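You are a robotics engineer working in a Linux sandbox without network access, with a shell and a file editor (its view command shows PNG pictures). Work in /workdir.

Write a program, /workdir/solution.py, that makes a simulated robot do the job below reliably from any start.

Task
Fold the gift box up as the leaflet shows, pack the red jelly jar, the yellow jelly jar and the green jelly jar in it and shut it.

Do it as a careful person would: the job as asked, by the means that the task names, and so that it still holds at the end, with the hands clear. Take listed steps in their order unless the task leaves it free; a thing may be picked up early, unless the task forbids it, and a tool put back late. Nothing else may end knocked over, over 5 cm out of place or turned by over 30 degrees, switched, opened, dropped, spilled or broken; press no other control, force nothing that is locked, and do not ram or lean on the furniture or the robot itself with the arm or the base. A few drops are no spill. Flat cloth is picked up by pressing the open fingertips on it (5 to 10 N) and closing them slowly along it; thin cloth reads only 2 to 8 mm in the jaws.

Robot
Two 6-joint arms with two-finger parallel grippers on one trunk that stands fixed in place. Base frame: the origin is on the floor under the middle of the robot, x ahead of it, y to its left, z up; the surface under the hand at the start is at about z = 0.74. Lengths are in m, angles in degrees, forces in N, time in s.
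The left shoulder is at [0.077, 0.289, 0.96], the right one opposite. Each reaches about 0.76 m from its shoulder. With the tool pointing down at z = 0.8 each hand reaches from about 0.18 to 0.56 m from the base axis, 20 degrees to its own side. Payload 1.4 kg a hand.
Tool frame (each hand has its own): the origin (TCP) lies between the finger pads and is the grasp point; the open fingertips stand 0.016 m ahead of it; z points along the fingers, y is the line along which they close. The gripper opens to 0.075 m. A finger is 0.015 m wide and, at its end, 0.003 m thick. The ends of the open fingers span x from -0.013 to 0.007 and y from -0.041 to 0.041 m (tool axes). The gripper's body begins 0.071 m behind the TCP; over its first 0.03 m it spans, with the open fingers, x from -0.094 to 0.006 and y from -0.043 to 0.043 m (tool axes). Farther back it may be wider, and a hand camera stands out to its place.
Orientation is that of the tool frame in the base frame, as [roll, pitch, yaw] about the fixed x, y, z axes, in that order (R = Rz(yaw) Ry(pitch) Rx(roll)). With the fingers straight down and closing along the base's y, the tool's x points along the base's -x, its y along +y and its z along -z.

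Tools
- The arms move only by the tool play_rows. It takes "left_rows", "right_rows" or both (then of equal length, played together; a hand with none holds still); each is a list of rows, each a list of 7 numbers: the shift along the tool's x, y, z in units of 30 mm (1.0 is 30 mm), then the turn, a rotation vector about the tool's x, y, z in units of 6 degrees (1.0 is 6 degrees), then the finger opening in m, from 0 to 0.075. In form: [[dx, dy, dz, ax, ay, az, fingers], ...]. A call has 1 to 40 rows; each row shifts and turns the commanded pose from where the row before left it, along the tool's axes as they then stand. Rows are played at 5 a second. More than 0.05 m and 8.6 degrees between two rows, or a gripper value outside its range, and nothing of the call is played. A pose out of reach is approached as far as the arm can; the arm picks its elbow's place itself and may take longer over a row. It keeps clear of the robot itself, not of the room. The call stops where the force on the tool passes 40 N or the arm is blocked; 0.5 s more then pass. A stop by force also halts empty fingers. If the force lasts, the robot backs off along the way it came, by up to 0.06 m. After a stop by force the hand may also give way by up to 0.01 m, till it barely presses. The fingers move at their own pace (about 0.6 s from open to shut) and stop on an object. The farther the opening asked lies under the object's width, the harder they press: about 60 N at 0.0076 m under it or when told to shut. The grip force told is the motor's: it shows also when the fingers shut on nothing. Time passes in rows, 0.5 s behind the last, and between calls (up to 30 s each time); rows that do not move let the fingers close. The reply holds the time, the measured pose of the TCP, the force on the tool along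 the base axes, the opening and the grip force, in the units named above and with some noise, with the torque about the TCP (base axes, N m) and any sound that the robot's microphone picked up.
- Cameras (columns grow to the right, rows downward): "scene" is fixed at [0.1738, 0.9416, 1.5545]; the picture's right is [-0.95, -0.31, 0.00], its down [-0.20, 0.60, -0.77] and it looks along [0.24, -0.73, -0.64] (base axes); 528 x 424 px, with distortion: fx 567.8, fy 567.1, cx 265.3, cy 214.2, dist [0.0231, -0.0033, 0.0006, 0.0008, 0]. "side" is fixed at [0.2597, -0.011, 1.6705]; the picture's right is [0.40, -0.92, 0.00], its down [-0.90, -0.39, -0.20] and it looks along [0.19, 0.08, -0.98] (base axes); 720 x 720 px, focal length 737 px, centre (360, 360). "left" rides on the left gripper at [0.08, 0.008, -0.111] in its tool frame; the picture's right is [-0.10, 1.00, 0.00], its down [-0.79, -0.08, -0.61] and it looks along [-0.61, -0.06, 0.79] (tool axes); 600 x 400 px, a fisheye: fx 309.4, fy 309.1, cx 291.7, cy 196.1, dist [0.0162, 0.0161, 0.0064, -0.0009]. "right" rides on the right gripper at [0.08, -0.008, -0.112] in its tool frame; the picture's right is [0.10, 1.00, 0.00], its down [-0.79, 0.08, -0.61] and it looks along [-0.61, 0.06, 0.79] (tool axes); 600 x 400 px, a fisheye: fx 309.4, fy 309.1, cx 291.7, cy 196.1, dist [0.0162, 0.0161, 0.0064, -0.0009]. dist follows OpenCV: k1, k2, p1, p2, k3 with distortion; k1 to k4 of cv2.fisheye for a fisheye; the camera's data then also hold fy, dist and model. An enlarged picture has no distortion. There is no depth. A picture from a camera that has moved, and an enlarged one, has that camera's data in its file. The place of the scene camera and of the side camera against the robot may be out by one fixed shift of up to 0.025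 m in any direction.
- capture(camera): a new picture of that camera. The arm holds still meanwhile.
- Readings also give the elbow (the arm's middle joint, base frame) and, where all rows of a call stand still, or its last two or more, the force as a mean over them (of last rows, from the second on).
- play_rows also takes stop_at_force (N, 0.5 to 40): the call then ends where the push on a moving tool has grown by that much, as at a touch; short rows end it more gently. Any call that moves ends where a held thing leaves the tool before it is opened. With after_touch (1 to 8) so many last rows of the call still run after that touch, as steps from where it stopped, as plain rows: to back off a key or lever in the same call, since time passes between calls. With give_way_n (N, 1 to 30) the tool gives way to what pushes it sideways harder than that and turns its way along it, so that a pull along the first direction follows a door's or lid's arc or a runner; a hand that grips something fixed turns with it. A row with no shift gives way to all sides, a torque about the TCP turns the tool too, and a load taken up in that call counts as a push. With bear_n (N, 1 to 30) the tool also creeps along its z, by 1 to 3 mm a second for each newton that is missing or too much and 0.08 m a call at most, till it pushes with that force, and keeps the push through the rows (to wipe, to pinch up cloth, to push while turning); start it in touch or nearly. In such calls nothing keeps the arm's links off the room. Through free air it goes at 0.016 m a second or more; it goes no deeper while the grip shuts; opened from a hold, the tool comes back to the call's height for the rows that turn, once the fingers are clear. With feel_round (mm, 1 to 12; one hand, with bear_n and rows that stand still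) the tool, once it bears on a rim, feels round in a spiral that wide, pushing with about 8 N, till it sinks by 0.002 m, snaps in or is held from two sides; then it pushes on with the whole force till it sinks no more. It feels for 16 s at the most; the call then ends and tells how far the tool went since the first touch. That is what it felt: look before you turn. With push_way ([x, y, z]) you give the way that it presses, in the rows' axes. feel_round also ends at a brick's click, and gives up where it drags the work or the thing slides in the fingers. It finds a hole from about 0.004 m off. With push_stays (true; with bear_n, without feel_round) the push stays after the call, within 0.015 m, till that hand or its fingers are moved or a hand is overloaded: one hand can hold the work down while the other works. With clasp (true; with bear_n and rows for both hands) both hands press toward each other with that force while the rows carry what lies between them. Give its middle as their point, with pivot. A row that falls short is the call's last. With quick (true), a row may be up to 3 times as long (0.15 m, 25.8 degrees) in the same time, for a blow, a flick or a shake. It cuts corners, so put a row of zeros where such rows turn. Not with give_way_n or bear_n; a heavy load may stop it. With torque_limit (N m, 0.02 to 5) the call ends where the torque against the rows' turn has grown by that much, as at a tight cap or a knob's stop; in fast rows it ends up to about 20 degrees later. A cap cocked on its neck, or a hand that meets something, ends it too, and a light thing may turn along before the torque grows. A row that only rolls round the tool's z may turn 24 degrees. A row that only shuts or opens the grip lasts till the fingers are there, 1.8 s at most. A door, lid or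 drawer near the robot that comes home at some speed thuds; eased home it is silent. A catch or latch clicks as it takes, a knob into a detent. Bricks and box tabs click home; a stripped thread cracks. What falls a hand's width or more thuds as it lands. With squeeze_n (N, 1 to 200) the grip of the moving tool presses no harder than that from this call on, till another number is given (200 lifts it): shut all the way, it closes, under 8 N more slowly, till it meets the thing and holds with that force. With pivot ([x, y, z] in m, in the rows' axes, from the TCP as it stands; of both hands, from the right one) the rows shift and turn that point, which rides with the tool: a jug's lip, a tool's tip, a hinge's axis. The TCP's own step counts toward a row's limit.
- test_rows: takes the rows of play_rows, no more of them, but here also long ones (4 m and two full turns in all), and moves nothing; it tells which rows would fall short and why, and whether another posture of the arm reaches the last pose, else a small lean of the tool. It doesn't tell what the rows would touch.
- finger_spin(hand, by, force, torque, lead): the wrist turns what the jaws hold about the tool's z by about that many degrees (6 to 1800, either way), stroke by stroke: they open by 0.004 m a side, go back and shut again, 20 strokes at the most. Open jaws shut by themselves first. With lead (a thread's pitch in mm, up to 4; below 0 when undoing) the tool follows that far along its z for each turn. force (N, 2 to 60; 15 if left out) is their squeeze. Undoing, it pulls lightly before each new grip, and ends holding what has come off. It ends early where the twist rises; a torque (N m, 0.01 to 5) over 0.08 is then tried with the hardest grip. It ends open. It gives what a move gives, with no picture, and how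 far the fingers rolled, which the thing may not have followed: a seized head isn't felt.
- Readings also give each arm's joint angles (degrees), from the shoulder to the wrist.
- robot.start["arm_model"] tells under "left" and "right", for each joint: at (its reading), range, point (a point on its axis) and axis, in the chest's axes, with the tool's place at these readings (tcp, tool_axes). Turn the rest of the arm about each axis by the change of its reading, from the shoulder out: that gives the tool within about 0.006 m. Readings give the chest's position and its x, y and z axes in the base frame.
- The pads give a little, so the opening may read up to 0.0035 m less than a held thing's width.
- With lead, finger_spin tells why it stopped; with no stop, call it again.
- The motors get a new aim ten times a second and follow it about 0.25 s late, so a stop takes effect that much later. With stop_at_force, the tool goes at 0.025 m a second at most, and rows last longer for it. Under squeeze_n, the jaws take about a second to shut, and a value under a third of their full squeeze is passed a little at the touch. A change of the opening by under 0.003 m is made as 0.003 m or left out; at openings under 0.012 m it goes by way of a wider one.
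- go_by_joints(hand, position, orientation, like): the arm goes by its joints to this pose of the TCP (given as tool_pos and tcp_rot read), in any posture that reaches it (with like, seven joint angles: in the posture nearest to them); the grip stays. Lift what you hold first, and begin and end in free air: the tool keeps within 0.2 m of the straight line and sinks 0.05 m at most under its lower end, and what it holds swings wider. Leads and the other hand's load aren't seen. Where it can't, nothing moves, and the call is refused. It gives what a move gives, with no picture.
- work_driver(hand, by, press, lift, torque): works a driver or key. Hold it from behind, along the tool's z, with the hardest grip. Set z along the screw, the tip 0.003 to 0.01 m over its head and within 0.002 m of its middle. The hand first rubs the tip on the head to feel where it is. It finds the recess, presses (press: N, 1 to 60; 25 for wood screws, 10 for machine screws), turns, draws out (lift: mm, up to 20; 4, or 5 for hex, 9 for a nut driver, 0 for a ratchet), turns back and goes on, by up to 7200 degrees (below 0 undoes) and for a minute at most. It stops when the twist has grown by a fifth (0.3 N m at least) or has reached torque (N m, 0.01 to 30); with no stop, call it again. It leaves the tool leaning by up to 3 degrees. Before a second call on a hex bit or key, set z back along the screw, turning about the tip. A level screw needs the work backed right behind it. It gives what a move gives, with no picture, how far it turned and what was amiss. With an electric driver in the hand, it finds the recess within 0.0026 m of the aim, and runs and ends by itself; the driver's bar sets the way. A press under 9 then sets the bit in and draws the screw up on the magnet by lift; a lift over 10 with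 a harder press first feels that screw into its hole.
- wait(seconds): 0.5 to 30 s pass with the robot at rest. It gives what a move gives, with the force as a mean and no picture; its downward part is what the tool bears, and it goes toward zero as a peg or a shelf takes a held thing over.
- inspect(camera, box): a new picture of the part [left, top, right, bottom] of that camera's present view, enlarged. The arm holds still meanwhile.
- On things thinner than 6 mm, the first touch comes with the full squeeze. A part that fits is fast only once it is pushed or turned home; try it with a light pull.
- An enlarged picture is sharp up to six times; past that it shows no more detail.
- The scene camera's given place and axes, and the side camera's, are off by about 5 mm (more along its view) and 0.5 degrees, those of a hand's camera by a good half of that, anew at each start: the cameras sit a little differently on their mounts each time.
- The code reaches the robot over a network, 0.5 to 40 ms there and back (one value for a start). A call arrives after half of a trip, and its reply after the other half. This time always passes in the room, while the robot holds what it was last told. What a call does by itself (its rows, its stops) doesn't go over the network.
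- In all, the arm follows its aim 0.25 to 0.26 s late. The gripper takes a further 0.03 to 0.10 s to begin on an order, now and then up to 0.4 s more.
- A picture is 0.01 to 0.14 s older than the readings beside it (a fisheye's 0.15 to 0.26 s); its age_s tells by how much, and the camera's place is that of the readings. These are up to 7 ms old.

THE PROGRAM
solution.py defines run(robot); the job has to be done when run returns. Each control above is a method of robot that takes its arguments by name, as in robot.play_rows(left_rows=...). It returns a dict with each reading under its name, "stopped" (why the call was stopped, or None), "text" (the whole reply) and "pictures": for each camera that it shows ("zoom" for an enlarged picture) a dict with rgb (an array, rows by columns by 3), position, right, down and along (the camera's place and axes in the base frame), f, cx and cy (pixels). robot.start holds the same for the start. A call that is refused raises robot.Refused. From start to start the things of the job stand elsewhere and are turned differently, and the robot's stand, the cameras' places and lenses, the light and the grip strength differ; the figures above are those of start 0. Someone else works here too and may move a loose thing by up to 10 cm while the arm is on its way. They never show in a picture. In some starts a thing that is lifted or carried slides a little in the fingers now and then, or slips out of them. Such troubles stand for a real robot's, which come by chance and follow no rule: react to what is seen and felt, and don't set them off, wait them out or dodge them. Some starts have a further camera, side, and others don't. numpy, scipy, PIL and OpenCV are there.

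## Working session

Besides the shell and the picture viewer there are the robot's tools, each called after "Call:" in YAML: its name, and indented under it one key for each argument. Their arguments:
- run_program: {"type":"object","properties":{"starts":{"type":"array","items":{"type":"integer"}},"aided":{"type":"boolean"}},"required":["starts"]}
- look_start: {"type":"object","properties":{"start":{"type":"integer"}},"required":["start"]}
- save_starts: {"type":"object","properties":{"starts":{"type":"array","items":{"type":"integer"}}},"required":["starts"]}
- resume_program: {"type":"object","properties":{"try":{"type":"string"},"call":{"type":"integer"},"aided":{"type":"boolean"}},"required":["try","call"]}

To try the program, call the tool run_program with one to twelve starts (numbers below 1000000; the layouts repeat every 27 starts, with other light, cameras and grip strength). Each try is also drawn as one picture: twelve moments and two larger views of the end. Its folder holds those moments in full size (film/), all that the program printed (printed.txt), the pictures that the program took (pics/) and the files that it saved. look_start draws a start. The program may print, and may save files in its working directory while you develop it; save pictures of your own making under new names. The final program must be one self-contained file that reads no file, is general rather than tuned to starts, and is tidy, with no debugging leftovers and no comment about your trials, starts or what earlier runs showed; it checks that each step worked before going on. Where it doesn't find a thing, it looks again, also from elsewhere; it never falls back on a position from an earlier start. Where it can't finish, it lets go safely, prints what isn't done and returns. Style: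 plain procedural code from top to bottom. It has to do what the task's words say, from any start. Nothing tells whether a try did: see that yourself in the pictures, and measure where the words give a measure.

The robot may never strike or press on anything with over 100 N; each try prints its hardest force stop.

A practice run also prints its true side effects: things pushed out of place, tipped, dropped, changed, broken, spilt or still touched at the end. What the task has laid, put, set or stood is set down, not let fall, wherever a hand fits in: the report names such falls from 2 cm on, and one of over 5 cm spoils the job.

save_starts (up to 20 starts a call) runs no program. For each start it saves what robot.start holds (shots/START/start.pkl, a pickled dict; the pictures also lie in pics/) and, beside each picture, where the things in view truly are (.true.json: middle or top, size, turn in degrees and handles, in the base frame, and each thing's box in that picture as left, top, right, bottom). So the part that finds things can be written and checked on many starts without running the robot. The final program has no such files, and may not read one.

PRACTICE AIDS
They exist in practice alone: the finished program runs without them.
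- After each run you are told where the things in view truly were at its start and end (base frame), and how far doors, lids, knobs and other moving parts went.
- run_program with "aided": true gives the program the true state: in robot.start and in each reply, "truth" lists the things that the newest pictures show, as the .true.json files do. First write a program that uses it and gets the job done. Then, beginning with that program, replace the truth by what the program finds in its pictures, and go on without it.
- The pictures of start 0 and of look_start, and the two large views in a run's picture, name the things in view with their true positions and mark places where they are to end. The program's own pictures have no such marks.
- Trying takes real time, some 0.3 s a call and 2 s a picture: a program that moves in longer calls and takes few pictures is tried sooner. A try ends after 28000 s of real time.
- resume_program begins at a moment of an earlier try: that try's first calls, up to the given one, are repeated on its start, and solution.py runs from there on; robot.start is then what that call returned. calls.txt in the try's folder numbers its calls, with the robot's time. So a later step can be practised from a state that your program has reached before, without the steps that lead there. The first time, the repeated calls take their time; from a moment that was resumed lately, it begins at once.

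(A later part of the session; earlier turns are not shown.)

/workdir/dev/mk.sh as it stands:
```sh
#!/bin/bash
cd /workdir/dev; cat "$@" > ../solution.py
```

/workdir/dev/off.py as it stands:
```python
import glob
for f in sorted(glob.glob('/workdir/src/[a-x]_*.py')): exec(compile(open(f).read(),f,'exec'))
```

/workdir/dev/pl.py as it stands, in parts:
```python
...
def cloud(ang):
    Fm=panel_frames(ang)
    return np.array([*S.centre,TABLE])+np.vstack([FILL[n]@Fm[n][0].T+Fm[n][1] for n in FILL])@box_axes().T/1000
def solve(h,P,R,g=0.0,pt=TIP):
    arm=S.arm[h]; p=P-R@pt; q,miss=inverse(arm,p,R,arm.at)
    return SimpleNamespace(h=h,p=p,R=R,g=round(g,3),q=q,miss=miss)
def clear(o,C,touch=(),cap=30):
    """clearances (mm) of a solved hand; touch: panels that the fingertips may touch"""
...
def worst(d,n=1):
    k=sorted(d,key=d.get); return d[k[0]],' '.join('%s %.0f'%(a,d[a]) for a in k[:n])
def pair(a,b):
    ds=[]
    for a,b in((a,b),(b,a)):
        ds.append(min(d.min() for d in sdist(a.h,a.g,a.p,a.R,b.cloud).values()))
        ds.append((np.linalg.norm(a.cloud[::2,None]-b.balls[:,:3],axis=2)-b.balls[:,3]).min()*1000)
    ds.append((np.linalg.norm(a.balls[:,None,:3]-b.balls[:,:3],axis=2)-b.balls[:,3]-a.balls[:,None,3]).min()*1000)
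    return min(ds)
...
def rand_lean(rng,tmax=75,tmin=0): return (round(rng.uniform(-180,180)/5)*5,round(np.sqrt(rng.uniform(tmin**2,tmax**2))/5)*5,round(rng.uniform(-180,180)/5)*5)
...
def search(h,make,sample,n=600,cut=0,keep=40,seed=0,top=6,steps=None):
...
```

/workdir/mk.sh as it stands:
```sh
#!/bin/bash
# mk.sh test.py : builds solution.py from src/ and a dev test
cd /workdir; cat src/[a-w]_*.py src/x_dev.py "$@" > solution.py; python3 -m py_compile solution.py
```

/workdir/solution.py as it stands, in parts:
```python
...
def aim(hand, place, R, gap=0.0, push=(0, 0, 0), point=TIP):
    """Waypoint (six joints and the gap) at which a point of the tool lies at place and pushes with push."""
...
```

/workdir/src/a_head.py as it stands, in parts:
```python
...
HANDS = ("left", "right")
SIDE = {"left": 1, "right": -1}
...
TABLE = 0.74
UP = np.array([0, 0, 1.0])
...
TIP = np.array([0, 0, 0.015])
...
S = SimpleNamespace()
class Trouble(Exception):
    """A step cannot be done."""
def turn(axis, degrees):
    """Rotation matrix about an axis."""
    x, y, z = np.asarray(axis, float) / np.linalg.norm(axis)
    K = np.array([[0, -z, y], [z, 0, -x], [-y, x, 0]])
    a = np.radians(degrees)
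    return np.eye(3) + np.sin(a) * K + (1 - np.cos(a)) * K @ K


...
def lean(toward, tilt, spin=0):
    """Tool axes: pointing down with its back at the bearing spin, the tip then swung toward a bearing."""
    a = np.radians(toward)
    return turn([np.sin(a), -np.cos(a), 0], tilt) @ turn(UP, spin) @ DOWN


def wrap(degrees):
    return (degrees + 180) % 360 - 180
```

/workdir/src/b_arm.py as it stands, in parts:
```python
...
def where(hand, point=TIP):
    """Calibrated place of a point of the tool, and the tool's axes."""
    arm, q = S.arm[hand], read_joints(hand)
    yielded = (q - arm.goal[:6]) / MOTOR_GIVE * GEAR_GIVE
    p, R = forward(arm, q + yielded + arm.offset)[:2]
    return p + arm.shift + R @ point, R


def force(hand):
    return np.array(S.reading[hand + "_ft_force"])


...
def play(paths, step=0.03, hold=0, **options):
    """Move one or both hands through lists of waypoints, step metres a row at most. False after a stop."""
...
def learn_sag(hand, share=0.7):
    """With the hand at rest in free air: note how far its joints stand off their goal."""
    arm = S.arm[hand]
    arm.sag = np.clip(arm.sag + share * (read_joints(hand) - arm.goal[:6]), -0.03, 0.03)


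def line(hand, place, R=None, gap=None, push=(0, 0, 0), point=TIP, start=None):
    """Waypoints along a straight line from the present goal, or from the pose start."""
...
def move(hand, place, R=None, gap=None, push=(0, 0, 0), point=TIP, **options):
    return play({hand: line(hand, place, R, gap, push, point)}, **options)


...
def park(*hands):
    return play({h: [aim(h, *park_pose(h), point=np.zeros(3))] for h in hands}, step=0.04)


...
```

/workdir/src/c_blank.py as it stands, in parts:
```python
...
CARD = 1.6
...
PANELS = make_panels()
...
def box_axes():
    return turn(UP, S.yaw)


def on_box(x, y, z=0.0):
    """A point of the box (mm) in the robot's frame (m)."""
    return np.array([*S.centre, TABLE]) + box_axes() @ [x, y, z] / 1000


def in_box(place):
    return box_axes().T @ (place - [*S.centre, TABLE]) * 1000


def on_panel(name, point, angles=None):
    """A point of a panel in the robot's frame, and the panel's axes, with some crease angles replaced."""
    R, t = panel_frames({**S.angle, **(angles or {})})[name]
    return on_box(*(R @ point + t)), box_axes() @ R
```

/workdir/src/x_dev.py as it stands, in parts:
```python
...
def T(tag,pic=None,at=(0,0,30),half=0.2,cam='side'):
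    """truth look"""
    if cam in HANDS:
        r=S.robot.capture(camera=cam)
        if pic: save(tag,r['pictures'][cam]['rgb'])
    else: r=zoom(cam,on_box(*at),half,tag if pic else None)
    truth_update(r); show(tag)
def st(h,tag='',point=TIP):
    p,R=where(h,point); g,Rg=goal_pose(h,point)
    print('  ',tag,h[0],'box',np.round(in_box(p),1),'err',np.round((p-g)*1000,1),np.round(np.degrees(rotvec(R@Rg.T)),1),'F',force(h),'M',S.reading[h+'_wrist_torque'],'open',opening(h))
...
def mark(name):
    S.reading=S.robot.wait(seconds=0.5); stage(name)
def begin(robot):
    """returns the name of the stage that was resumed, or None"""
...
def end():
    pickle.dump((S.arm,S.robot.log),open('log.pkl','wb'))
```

View /tmp/s.jpg

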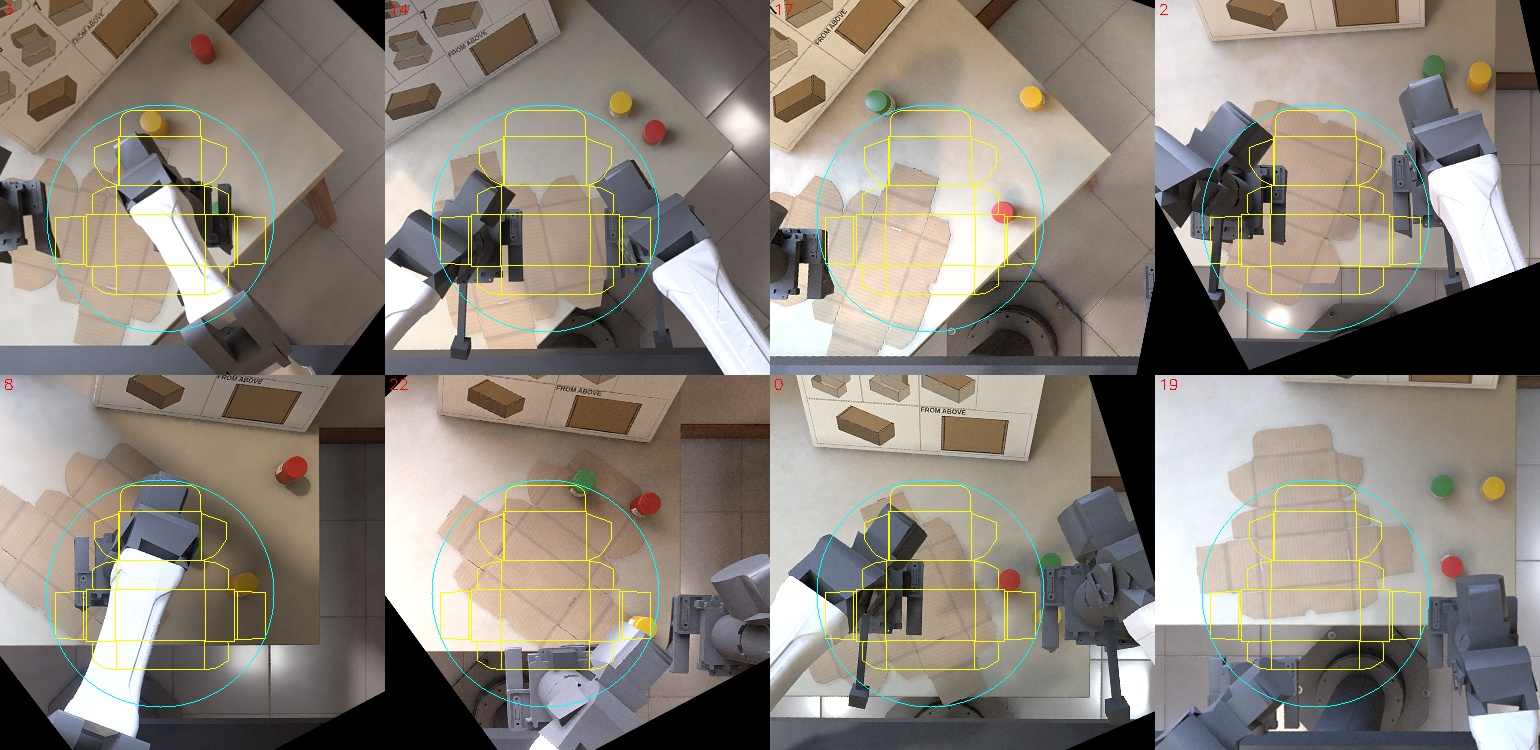

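```bash
cd /workdir; cat > /tmp/a.py <<'E'
exec(open('/workdir/dev/pl.py').read())
S.yaw=-90
for cx in (0.39,0.42):
    S.centre=np.array([cx,0.03]); print(cx)
    print('tuck side edge lift, lower finger pad')
    def mk(a,t,s):
        R=lean(a,t,s); n=-R[:,1] if R[1,1]>0 else R[:,1]
        if n[1]>-0.75 or n[2]<-0.05 or n[2]>0.4: return
        pt=np.array([0,np.sign(R[1,1])*0.02,0.015]); out=[]
        for b in (0,25,50):
            ang={'back':b,'lid':b and 9}
            out.append((on_panel('tuck',[-80,224,0],ang)[0],R,0.04,pt,cloud(ang),('tuck',)))
        return out
    search('left',mk,lambda r:rand_lean(r,60),n=2500,top=4,cut=-15)
    print('push under')
    def mk(a,t,s):
        R=lean(a,t,s); out=[]
        for b in (143,20,45,70,95,120):
            ang={'back':b,'lid':9}
            out.append((on_panel('tuck',[-66,218,-9],ang)[0],R,0.0,TIP,cloud(ang),('tuck',)))
        return out
    search('left',mk,lambda r:(r.uniform(-140,0),r.uniform(30,75),r.uniform(-120,60)),n=1000,top=5,cut=-15)
E
python3 /tmp/a.py
```

```text
0.39
tuck side edge lift, lower finger pad
   left (-40, 25, 5) 12 #2 tip+1/lid 12
   left (-40, 25, 0) 12 #2 tip+1/lid 12
   left (-35, 25, 5) 11 #2 tip+1/lid 11
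   left (-30, 25, 0) 11 #2 tip+1/lid 11
push under
   left (-83, 52, 54) 8 #3 mid-1/tuck 8
   left (-81, 64, -10) 8 #1 tip+1/lid 8
   left (-82, 66, -7) 8 #1 tip+1/lid 8
   left (-82, 66, -12) 8 #1 tip-1/lid 8
   left (-78, 52, 69) 8 #3 mid-1/tuck 8
0.42
tuck side edge lift, lower finger pad
   left (-35, 35, -5) 11 #0 tip+1/lid 11
   left (-10, 30, 0) 11 #0 tip+1/lid 11
   left (-15, 30, 0) 11 #2 tip+1/lid 11
   left (-40, 35, -5) 11 #2 tip+1/lid 11
push under
   left (-85, 66, -107) 8 #5 tip-1/lid 8
   left (-79, 63, -91) 8 #0 q3 8
   left (-74, 51, 60) 8 #3 mid-1/tuck 8
   left (-77, 58, 50) 7 #1 tip+1/lid 7
   left (-74, 56, 55) 7 #1 tip+1/lid 7
```

```bash
cd /workdir; cat > src/g_slide.py <<'E'

# ---------------------------------------------------------------- sliding the blank over the table
HUB = np.array([0, 45, 0])
TURNING_PLACE = np.array([0.41, 0.045])


def slide_path(centre, yaw):
    """Poses (hub, yaw) that lead the blank to a pose; wide turns are made where there is room for them."""
    here, there = on_box(*HUB)[:2], centre + (turn(UP, yaw) @ HUB)[:2] / 1000
    yaw = S.yaw + wrap(yaw - S.yaw)
    corners = [np.r_[here, S.yaw], np.r_[there, yaw]]
    if abs(yaw - S.yaw) > 15:
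        corners[1:1] = [np.r_[TURNING_PLACE, S.yaw], np.r_[TURNING_PLACE, yaw]]
    path = [corners[0]]
    for a, b in zip(corners, corners[1:]):
        count = int(max(np.linalg.norm(b[:2] - a[:2]) / 0.012, abs(b[2] - a[2]) / 5)) + 1
        path += list(np.linspace(a, b, count + 1)[1:])
    return np.array(path)


def on_card(x, y, panels):
    return any(cv2.pointPolygonTest(np.float32(PANELS[n][3]), (float(x), float(y)), True) > 9 for n in panels)


def best_stroke(path, spots, panels, gap):
    """The hand, its fingers' places and its spins that take the blank farthest along a path."""
    best = None
    yaw = np.radians(path[:, 2])
    for x, y in spots:
        arm_of_spot = complex(x - HUB[0], y - HUB[1]) / 1000
        place = path[:, 0] + 1j * path[:, 1] + arm_of_spot * np.exp(1j * yaw)
        on_table = (place.real > 0.37) & (place.real + place.imag > 0.28)
        for spin in range(0, 360, 15):
            across = 500j * gap * np.exp(1j * np.radians(spin))
            if not all(on_card(x + s * across.real, y + s * across.imag, panels) for s in (1, -1)):
                continue
            heading = np.exp(1j * (yaw + np.radians(spin)))
            for hand in HANDS:
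                reach = place + 0.0445 * heading - complex(*S.arm[hand].point[0][:2] + S.arm[hand].shift[:2])
                roll = np.abs(np.angle(heading / reach, deg=True))
                good = on_table & (np.abs(reach) < 0.505) & (np.abs(reach) > 0.25) & (roll < 108)
                count = np.argmin(np.r_[good, False])
                merit = count + min(abs(arm_of_spot), 0.12) * 10 - np.abs(np.abs(reach[:count + 1]) - 0.4).max() * 10
                if count > 1 and (best is None or merit > best[0]):
                    best = merit, hand, place[:count], path[:count, 2] + spin
    if best is None:
        raise Trouble("no hand reaches the blank")
    _, hand, place, spins = best
    return hand, np.c_[place.real, place.imag, np.full(len(place), TABLE + CARD / 1000)], spins


def slide_once(centre, yaw, spots, panels, gap):
    hand, places, spins = best_stroke(slide_path(centre, yaw), spots, panels, gap)
    axes = [lean(0, 0, spin) for spin in spins]
    print('stroke', hand, in_box(places[0]), spins[0] - S.yaw, len(places), len(slide_path(centre, yaw)))
    play({hand: [aim(hand, places[0] + 0.08 * UP, axes[0], gap)]}, step=0.04)
    move(hand, places[0] + 0.006 * UP, step=0.02)
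    learn_sag(hand)
    press = -10 * UP
    way = [aim(hand, places[0], axes[0], gap, press)] * 2
    for before, place, R in zip(places, places[1:], axes[1:]):
        drag = 4 * (place - before) / (np.linalg.norm(place - before) + 0.002)
        way.append(aim(hand, place, R, gap, press + drag))
    way += [way[-1], aim(hand, places[-1], axes[-1], gap, press), aim(hand, places[-1] + 0.005 * UP, axes[-1], gap)]
    play({hand: way}, step=0.014)
    move(hand, places[-1] + 0.08 * UP)
    return hand
E
cat > dev/t2.py <<'E'
def finger(R,gap,way):
    """the tip of the finger whose pad faces way"""
    return TIP+[0,-np.sign(R[:,1]@way)*gap/2,0]
def hold(h,x,y,R,f):
    P=on_box(x,y,CARD)
    play({h:[aim(h,P-R[:,2]*0.08+0.02*UP,R)]},step=0.04); move(h,P+0.006*UP,step=0.02); learn_sag(h)
    play({h:[aim(h,P,R,push=-3*UP),aim(h,P,R,push=-f*UP)]},step=0.006)
def run(robot):
    at=begin(robot)
    S.angle={}
    hold('right',20,0,lean(90,45,0),22); st('right')
    h='left'
    for tilt,fr in ((0,4),(0,8),(20,4),(20,8),(20,12),(0,12)):
        R=lean(0,tilt,-90); R=turn([1,0,0],-30)@R
        inward=box_axes()[:,1]; gap=0.04; pt=finger(R,gap,inward)
        pt=pt+[6.0e-3*np.sign(R[2,0]*-1),0,0]
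        T('before')
        x=-30
        play({h:[aim(h,on_box(x,-120,40),R,gap,point=pt)]}); move(h,on_box(x,-116,5),point=pt,step=0.01); learn_sag(h)
        play({h:[aim(h,on_box(x,-114,-0.5),R,gap,-2*UP,pt)]},step=0.004); st(h,'down',pt)
        play({h:[aim(h,on_box(x,-108.3,-0.5),R,gap,-1*UP+inward*(fr+1),pt)]},step=0.004,hold=1); st(h,'in',pt)
        def arc(a):
            P,Q=on_panel('front',[x,-108.3,-0.8],{'front':a})
            return aim(h,P,R,gap,Q[:,1]*fr+Q[:,2]*min(2.4,a/14*2.4),pt)
        play({h:[arc(a) for a in (0,2,4,7,10,14)]},step=0.004); st(h,'up',pt)
        T('tilt %d push %d'%(tilt,fr),1,(0,-80,10),0.1,'scene')
        move(h,on_box(x,-125,40),point=pt,step=0.015)
    park('left'); move('right',on_box(60,0,80)); park('right')
    T('done')
    spots=[(x,y) for x in (-120,-60,0,60,120) for y in (-25,0,25,80,140)]
    for c,yaw in (((0.41,0.0),0),((0.41,0.0),0),((0.39,0.03),-90),((0.39,0.03),-90)):
        h=slide_once(np.array(c),yaw,spots,list(PANELS),0.07); park(h); T('slid')
    mark('placed')
    end()
E
./mk.sh dev/t2.py
```

```text
(no output)
```

Call:
resume_program:
  try: "025_start19"
  call: 62
  aided: true

```text
start 19: the program ran to its end; ended at 212 s after 80 calls; force stops 0; side effects: none; picture: runs/027_start19/film.png
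truly, at the start (base frame, m): gift box middle [0.478, 0.036, 0.741], turned -84.0 degrees; red jelly jar middle [0.467, -0.251, 0.761], turned 82.0 degrees; gift box inside top [0.482, 0.036, 0.742], turned -84.0 degrees; yellow jelly jar middle [0.615, -0.329, 0.761], turned 88.0 degrees; green jelly jar middle [0.62, -0.232, 0.761], turned -156.0 degrees; gift box front wall middle [0.399, 0.027, 0.741], turned to 0.0 degrees (shut 90.0, open 0.0); gift box left front ear middle [0.389, 0.138, 0.741], turned to -0.0 degrees (shut 90.0, open 0.0); gift box right inner wall middle [0.497, -0.145, 0.741], turned to -0.0 degrees (shut 90.0, open 0.0); gift box right front ear middle [0.411, -0.083, 0.741], turned to -0.0 degrees (shut 90.0, open 0.0); gift box right wall top middle [0.493, -0.115, 0.741], turned to -0.0 degrees (shut 90.0, open 0.0); gift box right outer wall middle [0.49, -0.084, 0.741], turned to -0.0 degrees (shut 90.0, open 0.0); gift box left outer wall middle [0.466, 0.155, 0.741], turned to -0.0 degrees (shut 90.0, open 0.0); gift box left wall top middle [0.462, 0.186, 0.741], turned to -0.0 degrees (shut 90.0, open 0.0); gift box left inner wall middle [0.459, 0.216, 0.741], turned to -0.0 degrees (shut 90.0, open 0.0); gift box right back ear middle [0.567, -0.066, 0.741], turned to 0.0 degrees (shut 90.0, open 0.0); gift box back wall middle [0.558, 0.044, 0.741], turned to -0.0 degrees (shut 90.0, open 0.0)
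truly, at the end (base frame, m): gift box middle [0.403, 0.016, 0.741], turned -49.0 degrees; red jelly jar middle [0.467, -0.251, 0.761], turned 82.0 degrees; gift box inside top [0.406, 0.019, 0.742], turned -49.0 degrees; yellow jelly jar middle [0.615, -0.329, 0.761], turned 88.0 degrees; green jelly jar middle [0.62, -0.232, 0.761], turned -156.0 degrees; gift box left inner wall middle [0.285, 0.154, 0.741], turned to -0.1 degrees (shut 90.0, open 0.0); gift box left wall top middle [0.305, 0.131, 0.741], turned to -0.1 degrees (shut 90.0, open 0.0); gift box left lid wing middle [0.457, 0.199, 0.741], turned to 0.3 degrees (shut 90.0, open 0.0); gift box left back ear middle [0.39, 0.151, 0.741], turned to 0.4 degrees (shut 90.0, open 0.0); gift box left outer wall middle [0.325, 0.107, 0.741], turned to 0.1 degrees (shut 90.0, open 0.0); gift box right front ear middle [0.416, -0.119, 0.741], turned to 0.4 degrees (shut 90.0, open 0.0); cross bar middle [0.508, 0.639, 0.748], turned 0.0 degrees; gift box left front ear middle [0.272, 0.049, 0.741], turned to 0.6 degrees (shut 90.0, open 0.0); gift box front wall middle [0.343, -0.036, 0.741], turned to 0.3 degrees (shut 90.0, open 0.0)
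truly, parts that move: gift box front wall turns from 90 (shut) to 0 (open) degrees: 0 at the start, 0 to 0.3 on the way, 0.3 at the end; gift box left front ear turns from 90 (shut) to 0 (open) degrees: -0 at the start, -0 to 0.6 on the way, 0.6 at the end; gift box right inner wall turns from 90 (shut) to 0 (open) degrees: -0 at the start, -0 to 0.1 on the way, -0 at the end; gift box right front ear turns from 90 (shut) to 0 (open) degrees: -0 at the start, -0 to 0.4 on the way, 0.4 at the end; gift box right wall top turns from 90 (shut) to 0 (open) degrees: -0 at the start, -0 to 0.2 on the way, 0 at the end; gift box right outer wall turns from 90 (shut) to 0 (open) degrees: -0 at the start, -0 to 0.1 on the way, 0.1 at the end; gift box left outer wall turns from 90 (shut) to 0 (open) degrees: -0 at the start, -0 to 0.2 on the way, 0.1 at the end; gift box left wall top turns from 90 (shut) to 0 (open) degrees: -0 at the start, -0.1 to -0 on the way, -0.1 at the end
 l box [-21.7 -62.5   7.5] err [ 1.6 -0.5  1.4] [-0.2  0.1  0.3] F [-0.3  0.  -0.8] M [-0.03, 0.03, 0.03] open 0.04
   up l box [-22.8 -63.   20.9] err [ 2.3  1.5 -0.1] [0.1 0.3 0.3] F [ 0.1 -0.2 -1.1] M [-0.01, -0.01, 0.01] open 0.04
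>> tilt 0 push 8  | c [478.1  36. ] yaw -84.2 
>> before  | c [478.  36.] yaw -84.2 
   down l box [ -32.4 -116.9   -0.2] err [ 0.7 -1.   3.2] [-0.1 -0.1  0.1] F [-4.2  2.6  9. ] M [0.0, 0.18, -0.09] open 0.04
   in l box [-24.7 -84.5   9.9] err [ 4.  -2.6  2.5] [-0.5 -0.3 -0.4] F [-0.3  0.1  0.1] M [0.0, 0.02, 0.0] open 0.04
   up l box [-23.3 -82.8  25.3] err [ 2.5 -0.8  0.6] [-0.2 -0.1 -0.2] F [-0.2  0.1 -0.3] M [0.01, -0.03, 0.03] open 0.04
>> tilt 20 push 4  | c [478.1  36. ] yaw -84.2 
>> before  | c [478.  36.] yaw -84.2 
   down l box [ -30.  -115.6   -0.4] err [ 2.3 -3.3  3. ] [-0.5 -0.6 -0.6] F [-4.3  3.9  9.1] M [0.0, 0.22, -0.06] open 0.04
   in l box [-23.6 -69.   18. ] err [ 2.5 -1.4  1.8] [-0.3 -0.3 -0. ] F [-0.5  0.   1.4] M [-0.01, 0.08, 0.05] open 0.04
   up l box [-22.5 -70.2  33.4] err [ 0.4 -1.1  1.9] [0.  0.  0.2] F [-0.2  0.  -0.1] M [-0.01, 0.0, 0.0] open 0.04
>> tilt 20 push 8  | c [478.1  36. ] yaw -84.2 
>> before  | c [478.  36.] yaw -84.2 
   down l box [ -30.6 -117.2   -0.4] err [ 0.6 -2.7  3. ] [-0.5 -0.2 -0.1] F [-3.   2.3 10.7] M [0.01, 0.21, -0.05] open 0.04
   in l box [-21.5 -54.1  26.7] err [ 0.9 -1.6  0.6] [-0.1  0.1 -0.1] F [-0.4  0.6 -0.1] M [-0.03, 0.0, -0.03] open 0.04
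   up l box [-22.9 -54.1  40.2] err [ 2.  -0.1  1. ] [-0.1 -0.2  0.2] F [ 0.3 -0.7 -0.6] M [0.02, -0.01, 0.0] open 0.04
>> tilt 20 push 12  | c [478.1  36. ] yaw -84.2 
>> before  | c [478.  36.] yaw -84.2 
   down l box [ -29.5 -116.1    1.1] err [-0.9 -3.   3.4] [-0.   0.5  0. ] F [-4.3  2.   9.4] M [0.02, -0.22, 0.01] open 0.0398
   in l box [-17.2 -42.7  10.7] err [ 1.8 -1.5 -1.1] [-0.2 -0.1  0.3] F [ 0.  -0.1  0.6] M [-0.03, 0.01, -0.01] open 0.04
   up l box [-19.7 -46.5  24.9] err [ 0.3  0.3 -0.3] [0.3 0.2 0.2] F [ 0.2  0.4 -0.6] M [-0.02, -0.01, 0.03] open 0.04
>> tilt 0 push 12  | c [478.1  36. ] yaw -84.2 
>> done  | c [473.4  18. ] yaw -83.4 
stroke right [60.   0.   1.6] 15.0 21 29
>> slid  | c [419.7  44. ] yaw -81.4 
stroke right [120.   -0.    1.6] 165.0 17 24
>> slid  | c [415.8  27.3] yaw -45.3 
stroke left [-0.  25.   1.6] 105.0 17 17
>> slid  | c [406.4  19.3] yaw -47.6 
stroke left [-0.  25.   1.6] 105.0 16 16
>> slid  | c [403.4  16.2] yaw -49.1 
== STAGE placed try 027_start19 call 142 clock 212.2
```

```bash
cd /workdir; cat > src/g_slide.py <<'E'

# ---------------------------------------------------------------- sliding the blank over the table
HUB = np.array([0, 45, 0])
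TURNING_PLACE = np.array([0.42, 0.04])


def drag(tracks, axes):
    """Press closed fingertips on the card and lead them along their tracks."""
    play({h: [aim(h, t[0] + 0.07 * UP, axes[h])] for h, t in tracks.items()}, step=0.04)
    play({h: line(h, t[0] + 0.005 * UP) for h, t in tracks.items()}, step=0.025)
    press, ways = -6 * UP, {}
    for h, t in tracks.items():
        learn_sag(h)
        heading = np.gradient(t, axis=0)
        heading /= np.linalg.norm(heading, axis=1)[:, None] + 0.0005
        ways[h] = [aim(h, t[0], axes[h]), aim(h, t[0], axes[h], push=press),
                   *[aim(h, p, axes[h], push=press + 2.8 * d) for p, d in zip([*t, t[-1]], [*heading, heading[-1]])],
                   aim(h, t[-1], axes[h], push=press), aim(h, t[-1], axes[h]), aim(h, t[-1] + 0.005 * UP, axes[h])]
    play(ways, step=0.012)
    play({h: line(h, t[-1] + 0.07 * UP) for h, t in tracks.items()})


def slide_once(hub, yaw):
    """One stroke that takes the flat blank toward a pose: one hand from afar, both hands near by."""
    here = on_box(*HUB[:2], CARD)
    shift = np.r_[hub - here[:2], 0]
    if np.linalg.norm(shift) > 0.05:
        start = on_box(0, 0, CARD)
        hand = "left" if start[1] + shift[1] / 2 > 0 else "right"
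        drag({hand: np.linspace(start, start + shift, 8)}, {hand: lean(-30 * SIDE[hand], 25, -30 * SIDE[hand])})
        return
    swing = np.clip(wrap(yaw - S.yaw), -70, 70)
    steps = np.linspace(0, 1, 4 + int(abs(swing) / 8))
    drag({h: np.array([here + shift * t + turn(UP, swing * (t - 0.5)) @ [0, 0.075 * SIDE[h], 0] for t in steps])
          for h in HANDS}, {h: lean(-60 * SIDE[h], 25, -20 * SIDE[h]) for h in HANDS})
E
cat > /tmp/a.py <<'E'
exec(open('/workdir/dev/pl.py').read())
S.yaw=-90; S.centre=np.array([0.39,0.03]); C=cloud({})
for dx in (-0.04,0,0.04):
  for a in (-35,0,35):
    for z in (0,0.07):
        o=[solve(h,np.array([0.42+dx,0.04,0.742+z])+turn(UP,a)@[0,0.075*SIDE[h],0],lean(-60*SIDE[h],25,-20*SIDE[h])) for h in HANDS]
        w=[worst(clear(x,C,list(PANELS))) for x in o]
        print(dx,a,z,w[0][1],'|',w[1][1],'|',min(w)[0]>-50 and round(pair(*o)))
E
python3 /tmp/a.py
cat > dev/t2.py <<'E'
def finger(R,gap,way):
    """the tip of the finger whose pad faces way"""
    return TIP+[0,-np.sign(R[:,1]@way)*gap/2,0]
def hold(h,x,y,R,f):
    P=on_box(x,y,CARD)
    play({h:[aim(h,P-R[:,2]*0.08+0.02*UP,R)]},step=0.04); move(h,P+0.006*UP,step=0.02); learn_sag(h)
    play({h:[aim(h,P,R),aim(h,P,R,push=-3*UP),aim(h,P,R,push=-f*UP)]},step=0.006)
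def run(robot):
    at=begin(robot)
    S.angle={}
    hold('right',20,0,lean(90,45,0),22); st('right')
    h='left'
    for tilt,fr in ((0,4),(0,7),(10,7),(0,10)):
        R=box_axes()@lean(90,tilt,0)
        inward=box_axes()[:,1]; gap=0.04; pt=finger(R,gap,inward)
        x=-40
        play({h:[aim(h,on_box(x,-120,40),R,gap,point=pt)]}); move(h,on_box(x,-114,5),point=pt,step=0.01); learn_sag(h)
        P=on_box(x,-113,0); E=on_box(x,-108.3,0)
        play({h:[aim(h,P,R,gap,point=pt),aim(h,P,R,gap,-4*UP,pt)]},step=0.004); st(h,'down',pt)
        play({h:[aim(h,P,R,gap,-4*UP+inward*3,pt),aim(h,E,R,gap,-4*UP+inward*5,pt)]},step=0.004); st(h,'in',pt)
        play({h:[aim(h,E,R,gap,-4*UP+inward*(fr+2),pt)]},step=0.004); st(h,'in',pt)
        play({h:[aim(h,E,R,gap,inward*fr,pt)]},step=0.002); st(h,'unl',pt)
        def arc(a):
            P,Q=on_panel('front',[x,-108.3,-0.8],{'front':a})
            return aim(h,P,R,gap,Q[:,1]*fr+Q[:,2]*min(2.4,a/14*2.4),pt)
        play({h:[arc(a) for a in (0,2,4)]},step=0.003); st(h,'up',pt)
        play({h:[arc(a) for a in (7,10,14)]},step=0.003); st(h,'up',pt)
        T('tilt %d push %d'%(tilt,fr),1,(0,-80,10),0.1,'scene')
        move(h,on_box(x,-125,40),point=pt,step=0.015)
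    park('left'); move('right',on_box(60,0,80)); park('right')
    T('done')
    for c,yaw in (((0.42,0.04),0),)*3+(((0.435,0.03),-90),)*3:
        slide_once(np.array(c),yaw); T('slid'); print(on_box(*HUB))
    park(*HANDS)
    mark('placed')
    end()
E
./mk.sh dev/t2.py
```

```text
-0.04 -35 0 mid+1/base 23 | mid+1/front 24 | 47
-0.04 -35 0.07 q3 55 | q3 44 | 47
-0.04 0 0 mid+1/outer- 23 | mid-1/base 22 | 65
-0.04 0 0.07 q3 42 | q3 52 | 65
-0.04 35 0 mid+1/front ear- 23 | mid-1/base 22 | 47
-0.04 35 0.07 q3 33 | q4 61 | 47
0 -35 0 mid+1/back ear- 23 | mid-1/base 22 | 47
0 -35 0.07 q4 57 | q3 53 | 47
0 0 0 mid+1/outer- 23 | mid-1/base 22 | 65
0 0 0.07 q3 53 | q4 62 | 65
0 35 0 mid+1/outer- 23 | mid-1/back 23 | 47
0 35 0.07 q3 43 | q4 55 | 47
0.04 -35 0 mid+1/back ear- 22 | mid-1/base 22 | 47
0.04 -35 0.07 q4 51 | q4 62 | 47
0.04 0 0 mid+1/back ear- 22 | mid+1/back ear+ 22 | 65
0.04 0 0.07 q4 58 | q4 56 | 65
0.04 35 0 mid+1/outer- 23 | mid+1/back 24 | 47
0.04 35 0.07 q3 53 | q4 48 | 47
```

Call:
resume_program:
  try: "025_start19"
  call: 62
  aided: true

```text
start 19: the program ran to its end; ended at 197 s after 79 calls; force stops 0; side effects: none; picture: runs/028_start19/film.png
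truly, at the start (base frame, m): gift box middle [0.478, 0.036, 0.741], turned -84.0 degrees; red jelly jar middle [0.467, -0.251, 0.761], turned 82.0 degrees; gift box inside top [0.482, 0.036, 0.742], turned -84.0 degrees; yellow jelly jar middle [0.615, -0.329, 0.761], turned 88.0 degrees; green jelly jar middle [0.62, -0.232, 0.761], turned -156.0 degrees; gift box front wall middle [0.399, 0.027, 0.741], turned to 0.0 degrees (shut 90.0, open 0.0); gift box left front ear middle [0.389, 0.138, 0.741], turned to -0.0 degrees (shut 90.0, open 0.0); gift box right inner wall middle [0.497, -0.145, 0.741], turned to -0.0 degrees (shut 90.0, open 0.0); gift box right front ear middle [0.411, -0.083, 0.741], turned to -0.0 degrees (shut 90.0, open 0.0); gift box right wall top middle [0.493, -0.115, 0.741], turned to -0.0 degrees (shut 90.0, open 0.0); gift box right outer wall middle [0.49, -0.084, 0.741], turned to -0.0 degrees (shut 90.0, open 0.0); gift box left outer wall middle [0.466, 0.155, 0.741], turned to -0.0 degrees (shut 90.0, open 0.0); gift box left wall top middle [0.462, 0.186, 0.741], turned to -0.0 degrees (shut 90.0, open 0.0); gift box left inner wall middle [0.459, 0.216, 0.741], turned to -0.0 degrees (shut 90.0, open 0.0); gift box right back ear middle [0.567, -0.066, 0.741], turned to 0.0 degrees (shut 90.0, open 0.0); gift box back wall middle [0.558, 0.044, 0.741], turned to -0.0 degrees (shut 90.0, open 0.0)
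truly, at the end (base frame, m): gift box middle [0.395, 0.015, 0.741], turned -75.0 degrees; red jelly jar middle [0.467, -0.251, 0.761], turned 82.0 degrees; gift box inside top [0.399, 0.016, 0.742], turned -75.0 degrees; yellow jelly jar middle [0.615, -0.329, 0.761], turned 88.0 degrees; green jelly jar middle [0.62, -0.232, 0.761], turned -156.0 degrees; gift box left inner wall middle [0.347, 0.19, 0.741], turned to -0.0 degrees (shut 90.0, open 0.0); gift box left wall top middle [0.355, 0.161, 0.741], turned to -0.0 degrees (shut 90.0, open 0.0); gift box left outer wall middle [0.364, 0.13, 0.741], turned to 0.0 degrees (shut 90.0, open 0.0); gift box right inner wall middle [0.443, -0.161, 0.741], turned to -0.0 degrees (shut 90.0, open 0.0); gift box right front ear middle [0.349, -0.113, 0.741], turned to 0.1 degrees (shut 90.0, open 0.0); gift box left front ear middle [0.29, 0.101, 0.741], turned to 0.1 degrees (shut 90.0, open 0.0); gift box left back ear middle [0.442, 0.142, 0.741], turned to 1.3 degrees (shut 90.0, open 0.0); gift box right wall top middle [0.435, -0.131, 0.741], turned to -0.1 degrees (shut 90.0, open 0.0); gift box right outer wall middle [0.427, -0.101, 0.741], turned to 0.1 degrees (shut 90.0, open 0.0); cross bar middle [0.508, 0.639, 0.748], turned 0.0 degrees; gift box left lid wing middle [0.522, 0.157, 0.741], turned to 1.0 degrees (shut 90.0, open 0.0)
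truly, parts that move: gift box front wall turns from 90 (shut) to 0 (open) degrees: 0 at the start, 0 to 3.4 on the way, 0.4 at the end; gift box left front ear turns from 90 (shut) to 0 (open) degrees: -0 at the start, -0 to 0.2 on the way, 0.1 at the end; gift box right inner wall turns from 90 (shut) to 0 (open) degrees: -0 at the start, -0.1 to -0 on the way, -0 at the end; gift box right front ear turns from 90 (shut) to 0 (open) degrees: -0 at the start, -0 to 0.1 on the way, 0.1 at the end; gift box right wall top turns from 90 (shut) to 0 (open) degrees: -0 at the start, -0.1 to -0 on the way, -0.1 at the end; gift box right outer wall turns from 90 (shut) to 0 (open) degrees: -0 at the start, -0 to 0.1 on the way, 0.1 at the end; gift box left outer wall turns from 90 (shut) to 0 (open) degrees: -0 at the start, -0 to 0.2 on the way, 0 at the end; gift box left wall top turns from 90 (shut) to 0 (open) degrees: -0 at the start, -0.1 to -0 on the way, -0 at the end
5   8.    1.3] [1.4 7.7 0.7] F [-6.  -0.2  7.9] M [-0.11, 0.29, -0.05] open 0.0405
   unl l box [-36.3 -86.6   1.7] err [-8.7  2.8  0.2] [0.4 2.1 0.6] F [-0.3  0.7  1.1] M [-0.02, 0.09, 0.0] open 0.04
   up l box [-35.3 -82.8   3.1] err [-4.9  2.2 -2.6] [0.1 1.3 0.2] F [ 1.  -1.7 -0.3] M [-0.04, -0.02, 0.04] open 0.04
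   up l box [-34.  -78.   14.7] err [-2.8  1.1 -1.3] [ 0.1  0.7 -0.1] F [ 1.5 -1.9 -0.4] M [-0.07, -0.01, 0.04] open 0.04
>> tilt 0 push 7  | c [478.   35.7] yaw -84.2 
   down l box [ -41.1 -114.5   -0.3] err [0.6 1.8 2.6] [ 0.6 -0.1 -0.3] F [0.  0.5 8.3] M [-0.12, 0.19, 0.02] open 0.0398
   in l box [ -40.4 -109.     0.6] err [-19.2   4.7   0. ] [0.9 4.5 0.2] F [-4.1 -2.2  1.5] M [-0.01, 0.08, 0.03] open 0.0405
   in l box [ -40.5 -110.    -0.4] err [-36.4   7.3  -5. ] [1.  8.6 0.4] F [-7.8  0.1  4.1] M [-0.05, 0.22, 0.06] open 0.0407
   unl l box [ -40.2 -109.6    0.4] err [-30.1   4.8  -5.3] [0.5 7.4 0.3] F [-5.  -1.   0.1] M [0.0, 0.16, 0.0] open 0.0405
   up l box [ -39.9 -109.2    3.4] err [-29.9   4.5  -6.4] [0.6 7.5 0.3] F [-6.4  0.1 -1. ] M [-0.03, 0.09, 0.04] open 0.0405
   up l box [-33.  -77.   21.2] err [-0.1  0.7  0.8] [ 0.3  0.5 -0.2] F [ 2.7 -0.8 -0.5] M [-0.03, -0.01, -0.03] open 0.04
>> tilt 10 push 7  | c [478.2  35.9] yaw -84.2 
   down l box [ -39.6 -112.2    1.2] err [0.5 1.1 4.1] [ 0.   0.2 -0.3] F [-1.6  1.3  6.6] M [-0.01, -0.14, 0.0] open 0.0398
   in l box [ -41.1 -109.6    1.5] err [-23.6   5.5   3.7] [0.9 5.3 0.7] F [-6.6 -0.6  2.4] M [-0.02, 0.04, 0.01] open 0.0403
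   in l box [-28.8 -61.9   2. ] err [-5.4  2.2  0.1] [0.3 1.7 0.1] F [-1.1  0.3  0.3] M [0.01, 0.03, 0.05] open 0.04
   unl l box [-30.5 -64.6   2.4] err [ 0.8  1.  -0.9] [ 0.1  0.3 -0. ] F [ 0.6 -0.2  0.2] M [-0.03, 0.0, -0.01] open 0.04
   up l box [-31.7 -64.7   6.1] err [ 0.4  2.2 -1.1] [ 0.3  0.5 -0. ] F [-0.2 -0.1 -0.9] M [-0.01, -0.01, 0.01] open 0.04
   up l box [-30.6 -62.4  15.7] err [ 0.4  1.2 -1.4] [0.3 0.7 0.1] F [ 1.2  0.5 -0.9] M [0.0, -0.01, 0.01] open 0.04
>> tilt 0 push 10  | c [479.   35.9] yaw -84.5 
>> done  | c [474.   15.7] yaw -83.7 
>> slid  | c [405.   27.4] yaw -85.0 
[0.45  0.031 0.74 ]
>> slid  | c [406.9  21.9] yaw -53.2 
[0.443 0.049 0.74 ]
>> slid  | c [412.7  12.1] yaw -30.5 
[0.436 0.051 0.74 ]
>> slid  | c [400.8   4.2] yaw -58.8 
[0.439 0.028 0.74 ]
>> slid  | c [395.9  11.3] yaw -70.6 
[0.438 0.026 0.74 ]
>> slid  | c [395.   14.5] yaw -74.8 
[0.438 0.026 0.74 ]
== STAGE placed try 028_start19 call 141 clock 196.5
```

```bash
cd /workdir; cat > last.sh <<'E'
#!/bin/bash
cat $(ls -d /workdir/runs/* | tail -1)/printed.txt
E
chmod +x last.sh; ./last.sh | head -34
```

```text
resumed 025_start19_cal 70_271_390_992_269_-395_995 70_272_390_992_269_-395_995
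    r box [19.3 -1.1  1. ] err [ 6.1 35.8 49.2] [13.8  1.   0.9] F [ 0.7 -1.9 25.1] M [0.2, -0.03, -0.06] open 0.0
   down l box [ -39.6 -111.8    1. ] err [0.9 1.1 4. ] [ 0.3  0.1 -0. ] F [-1.6  0.9  9.5] M [-0.03, -0.2, -0.02] open 0.0398
   in l box [ -40.1 -109.8    1.3] err [-23.7   4.5   3.5] [1.  5.5 0.9] F [-7.2 -1.1  6.2] M [-0.02, -0.06, -0.03] open 0.04
   in l box [ -40.  -110.4    1.2] err [-28.7   4.9   3.1] [1.1 6.6 1. ] F [-7.3 -1.1  8.8] M [-0.03, -0.04, -0.02] open 0.04
   unl l box [ -39.7 -109.8    1.3] err [-19.    2.    0.9] [0.4 4.6 0.8] F [-4.7 -1.9  4.3] M [-0.02, -0.06, 0.0] open 0.04
   up l box [-38.7 -95.6   2.1] err [-4.9  2.3 -2.6] [0.6 1.6 0.4] F [ 0.   0.  -1.3] M [0.01, 0.05, 0.02] open 0.04
   up l box [-36.5 -89.6  15. ] err [-1.9  0.5 -0.4] [ 0.1  0.6 -0. ] F [ 1.7 -1.1 -0.4] M [-0.04, 0.03, 0.04] open 0.04
>> tilt 0 push 4  | c [478.   35.7] yaw -84.2 
   down l box [ -39.7 -113.2    0.3] err [-0.5  1.1  3.3] [0.5 0.3 0.1] F [-2.   0.5 10.2] M [-0.03, -0.22, -0.04] open 0.0398
   in l box [ -40.1 -109.5    1.2] err [-23.4   4.5   3.5] [0.7 5.4 1. ] F [-4.3 -3.2  7.7] M [-0.03, -0.05, 0.04] open 0.0405
   in l box [ -40.4 -101.1    1. ] err [-32.5   8.    1.3] [1.4 7.7 0.7] F [-6.  -0.2  7.9] M [-0.11, 0.29, -0.05] open 0.0405
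   unl l box [-36.3 -86.6   1.7] err [-8.7  2.8  0.2] [0.4 2.1 0.6] F [-0.3  0.7  1.1] M [-0.02, 0.09, 0.0] open 0.04
   up l box [-35.3 -82.8   3.1] err [-4.9  2.2 -2.6] [0.1 1.3 0.2] F [ 1.  -1.7 -0.3] M [-0.04, -0.02, 0.04] open 0.04
   up l box [-34.  -78.   14.7] err [-2.8  1.1 -1.3] [ 0.1  0.7 -0.1] F [ 1.5 -1.9 -0.4] M [-0.07, -0.01, 0.04] open 0.04
>> tilt 0 push 7  | c [478.   35.7] yaw -84.2 
   down l box [ -41.1 -114.5   -0.3] err [0.6 1.8 2.6] [ 0.6 -0.1 -0.3] F [0.  0.5 8.3] M [-0.12, 0.19, 0.02] open 0.0398
   in l box [ -40.4 -109.     0.6] err [-19.2   4.7   0. ] [0.9 4.5 0.2] F [-4.1 -2.2  1.5] M [-0.01, 0.08, 0.03] open 0.0405
   in l box [ -40.5 -110.    -0.4] err [-36.4   7.3  -5. ] [1.  8.6 0.4] F [-7.8  0.1  4.1] M [-0.05, 0.22, 0.06] open 0.0407
   unl l box [ -40.2 -109.6    0.4] err [-30.1   4.8  -5.3] [0.5 7.4 0.3] F [-5.  -1.   0.1] M [0.0, 0.16, 0.0] open 0.0405
   up l box [ -39.9 -109.2    3.4] err [-29.9   4.5  -6.4] [0.6 7.5 0.3] F [-6.4  0.1 -1. ] M [-0.03, 0.09, 0.04] open 0.0405
   up l box [-33.  -77.   21.2] err [-0.1  0.7  0.8] [ 0.3  0.5 -0.2] F [ 2.7 -0.8 -0.5] M [-0.03, -0.01, -0.03] open 0.04
>> tilt 10 push 7  | c [478.2  35.9] yaw -84.2 
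   down l box [ -39.6 -112.2    1.2] err [0.5 1.1 4.1] [ 0.   0.2 -0.3] F [-1.6  1.3  6.6] M [-0.01, -0.14, 0.0] open 0.0398
   in l box [ -41.1 -109.6    1.5] err [-23.6   5.5   3.7] [0.9 5.3 0.7] F [-6.6 -0.6  2.4] M [-0.02, 0.04, 0.01] open 0.0403
   in l box [-28.8 -61.9   2. ] err [-5.4  2.2  0.1] [0.3 1.7 0.1] F [-1.1  0.3  0.3] M [0.01, 0.03, 0.05] open 0.04
   unl l box [-30.5 -64.6   2.4] err [ 0.8  1.  -0.9] [ 0.1  0.3 -0. ] F [ 0.6 -0.2  0.2] M [-0.03, 0.0, -0.01] open 0.04
   up l box [-31.7 -64.7   6.1] err [ 0.4  2.2 -1.1] [ 0.3  0.5 -0. ] F [-0.2 -0.1 -0.9] M [-0.01, -0.01, 0.01] open 0.04
   up l box [-30.6 -62.4  15.7] err [ 0.4  1.2 -1.4] [0.3 0.7 0.1] F [ 1.2  0.5 -0.9] M [0.0, -0.01, 0.01] open 0.04
>> tilt 0 push 10  | c [479.   35.9] yaw -84.5 
>> done  | c [474.   15.7] yaw -83.7 
>> slid  | c [405.   27.4] yaw -85.0 
[0.45  0.031 0.74 ]
>> slid  | c [406.9  21.9] yaw -53.2 
```

```bash
cd /workdir; cat > dev/t3.py <<'E'
def run(robot):
    at=begin(robot)
    S.angle={}
    T('start')
    for tilt,N,r in ((25,5,0.075),(25,10,0.075),(25,3,0.13)):
        here=on_box(0,45 if r<0.1 else 20,CARD); swing=50*(1 if S.yaw<-80 else -1)
        tr={h:np.array([here+turn(UP,swing*(t-0.5)*(1 if r<0.1 else 0)+(0 if r<0.1 else swing*t*0.6+S.yaw+90))@[0,r*SIDE[h],0] for t in np.linspace(0,1,6)]) for h in HANDS}
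        ax={h:lean(-60*SIDE[h],tilt,-20*SIDE[h]) for h in HANDS}
        play({h:[aim(h,t[0]+0.05*UP,ax[h])] for h,t in tr.items()},step=0.04)
        play({h:line(h,t[0]+0.005*UP) for h,t in tr.items()},step=0.025)
        for h in HANDS: learn_sag(h)
        play({h:[aim(h,t[0],ax[h]),aim(h,t[0],ax[h],push=-N*UP)] for h,t in tr.items()},step=0.005)
        for i in range(6):
            if i: play({h:[aim(h,t[i],ax[h],push=-N*UP+0.45*N*(t[i]-t[i-1])/np.linalg.norm(t[i]-t[i-1]))] for h,t in tr.items()},step=0.008)
            T('%d'%i,half=0.3)
            for h in HANDS: print('    ',h[0],'on blank',np.round(in_box(where(h)[0]),1),'lag',np.round((where(h)[0]-tr[h][i])*1000,1),'F',force(h))
        play({h:[aim(h,where(h)[0],ax[h]),aim(h,where(h)[0]+0.05*UP,ax[h])] for h in HANDS})
E
./mk.sh dev/t3.py
```

```text
(no output)
```

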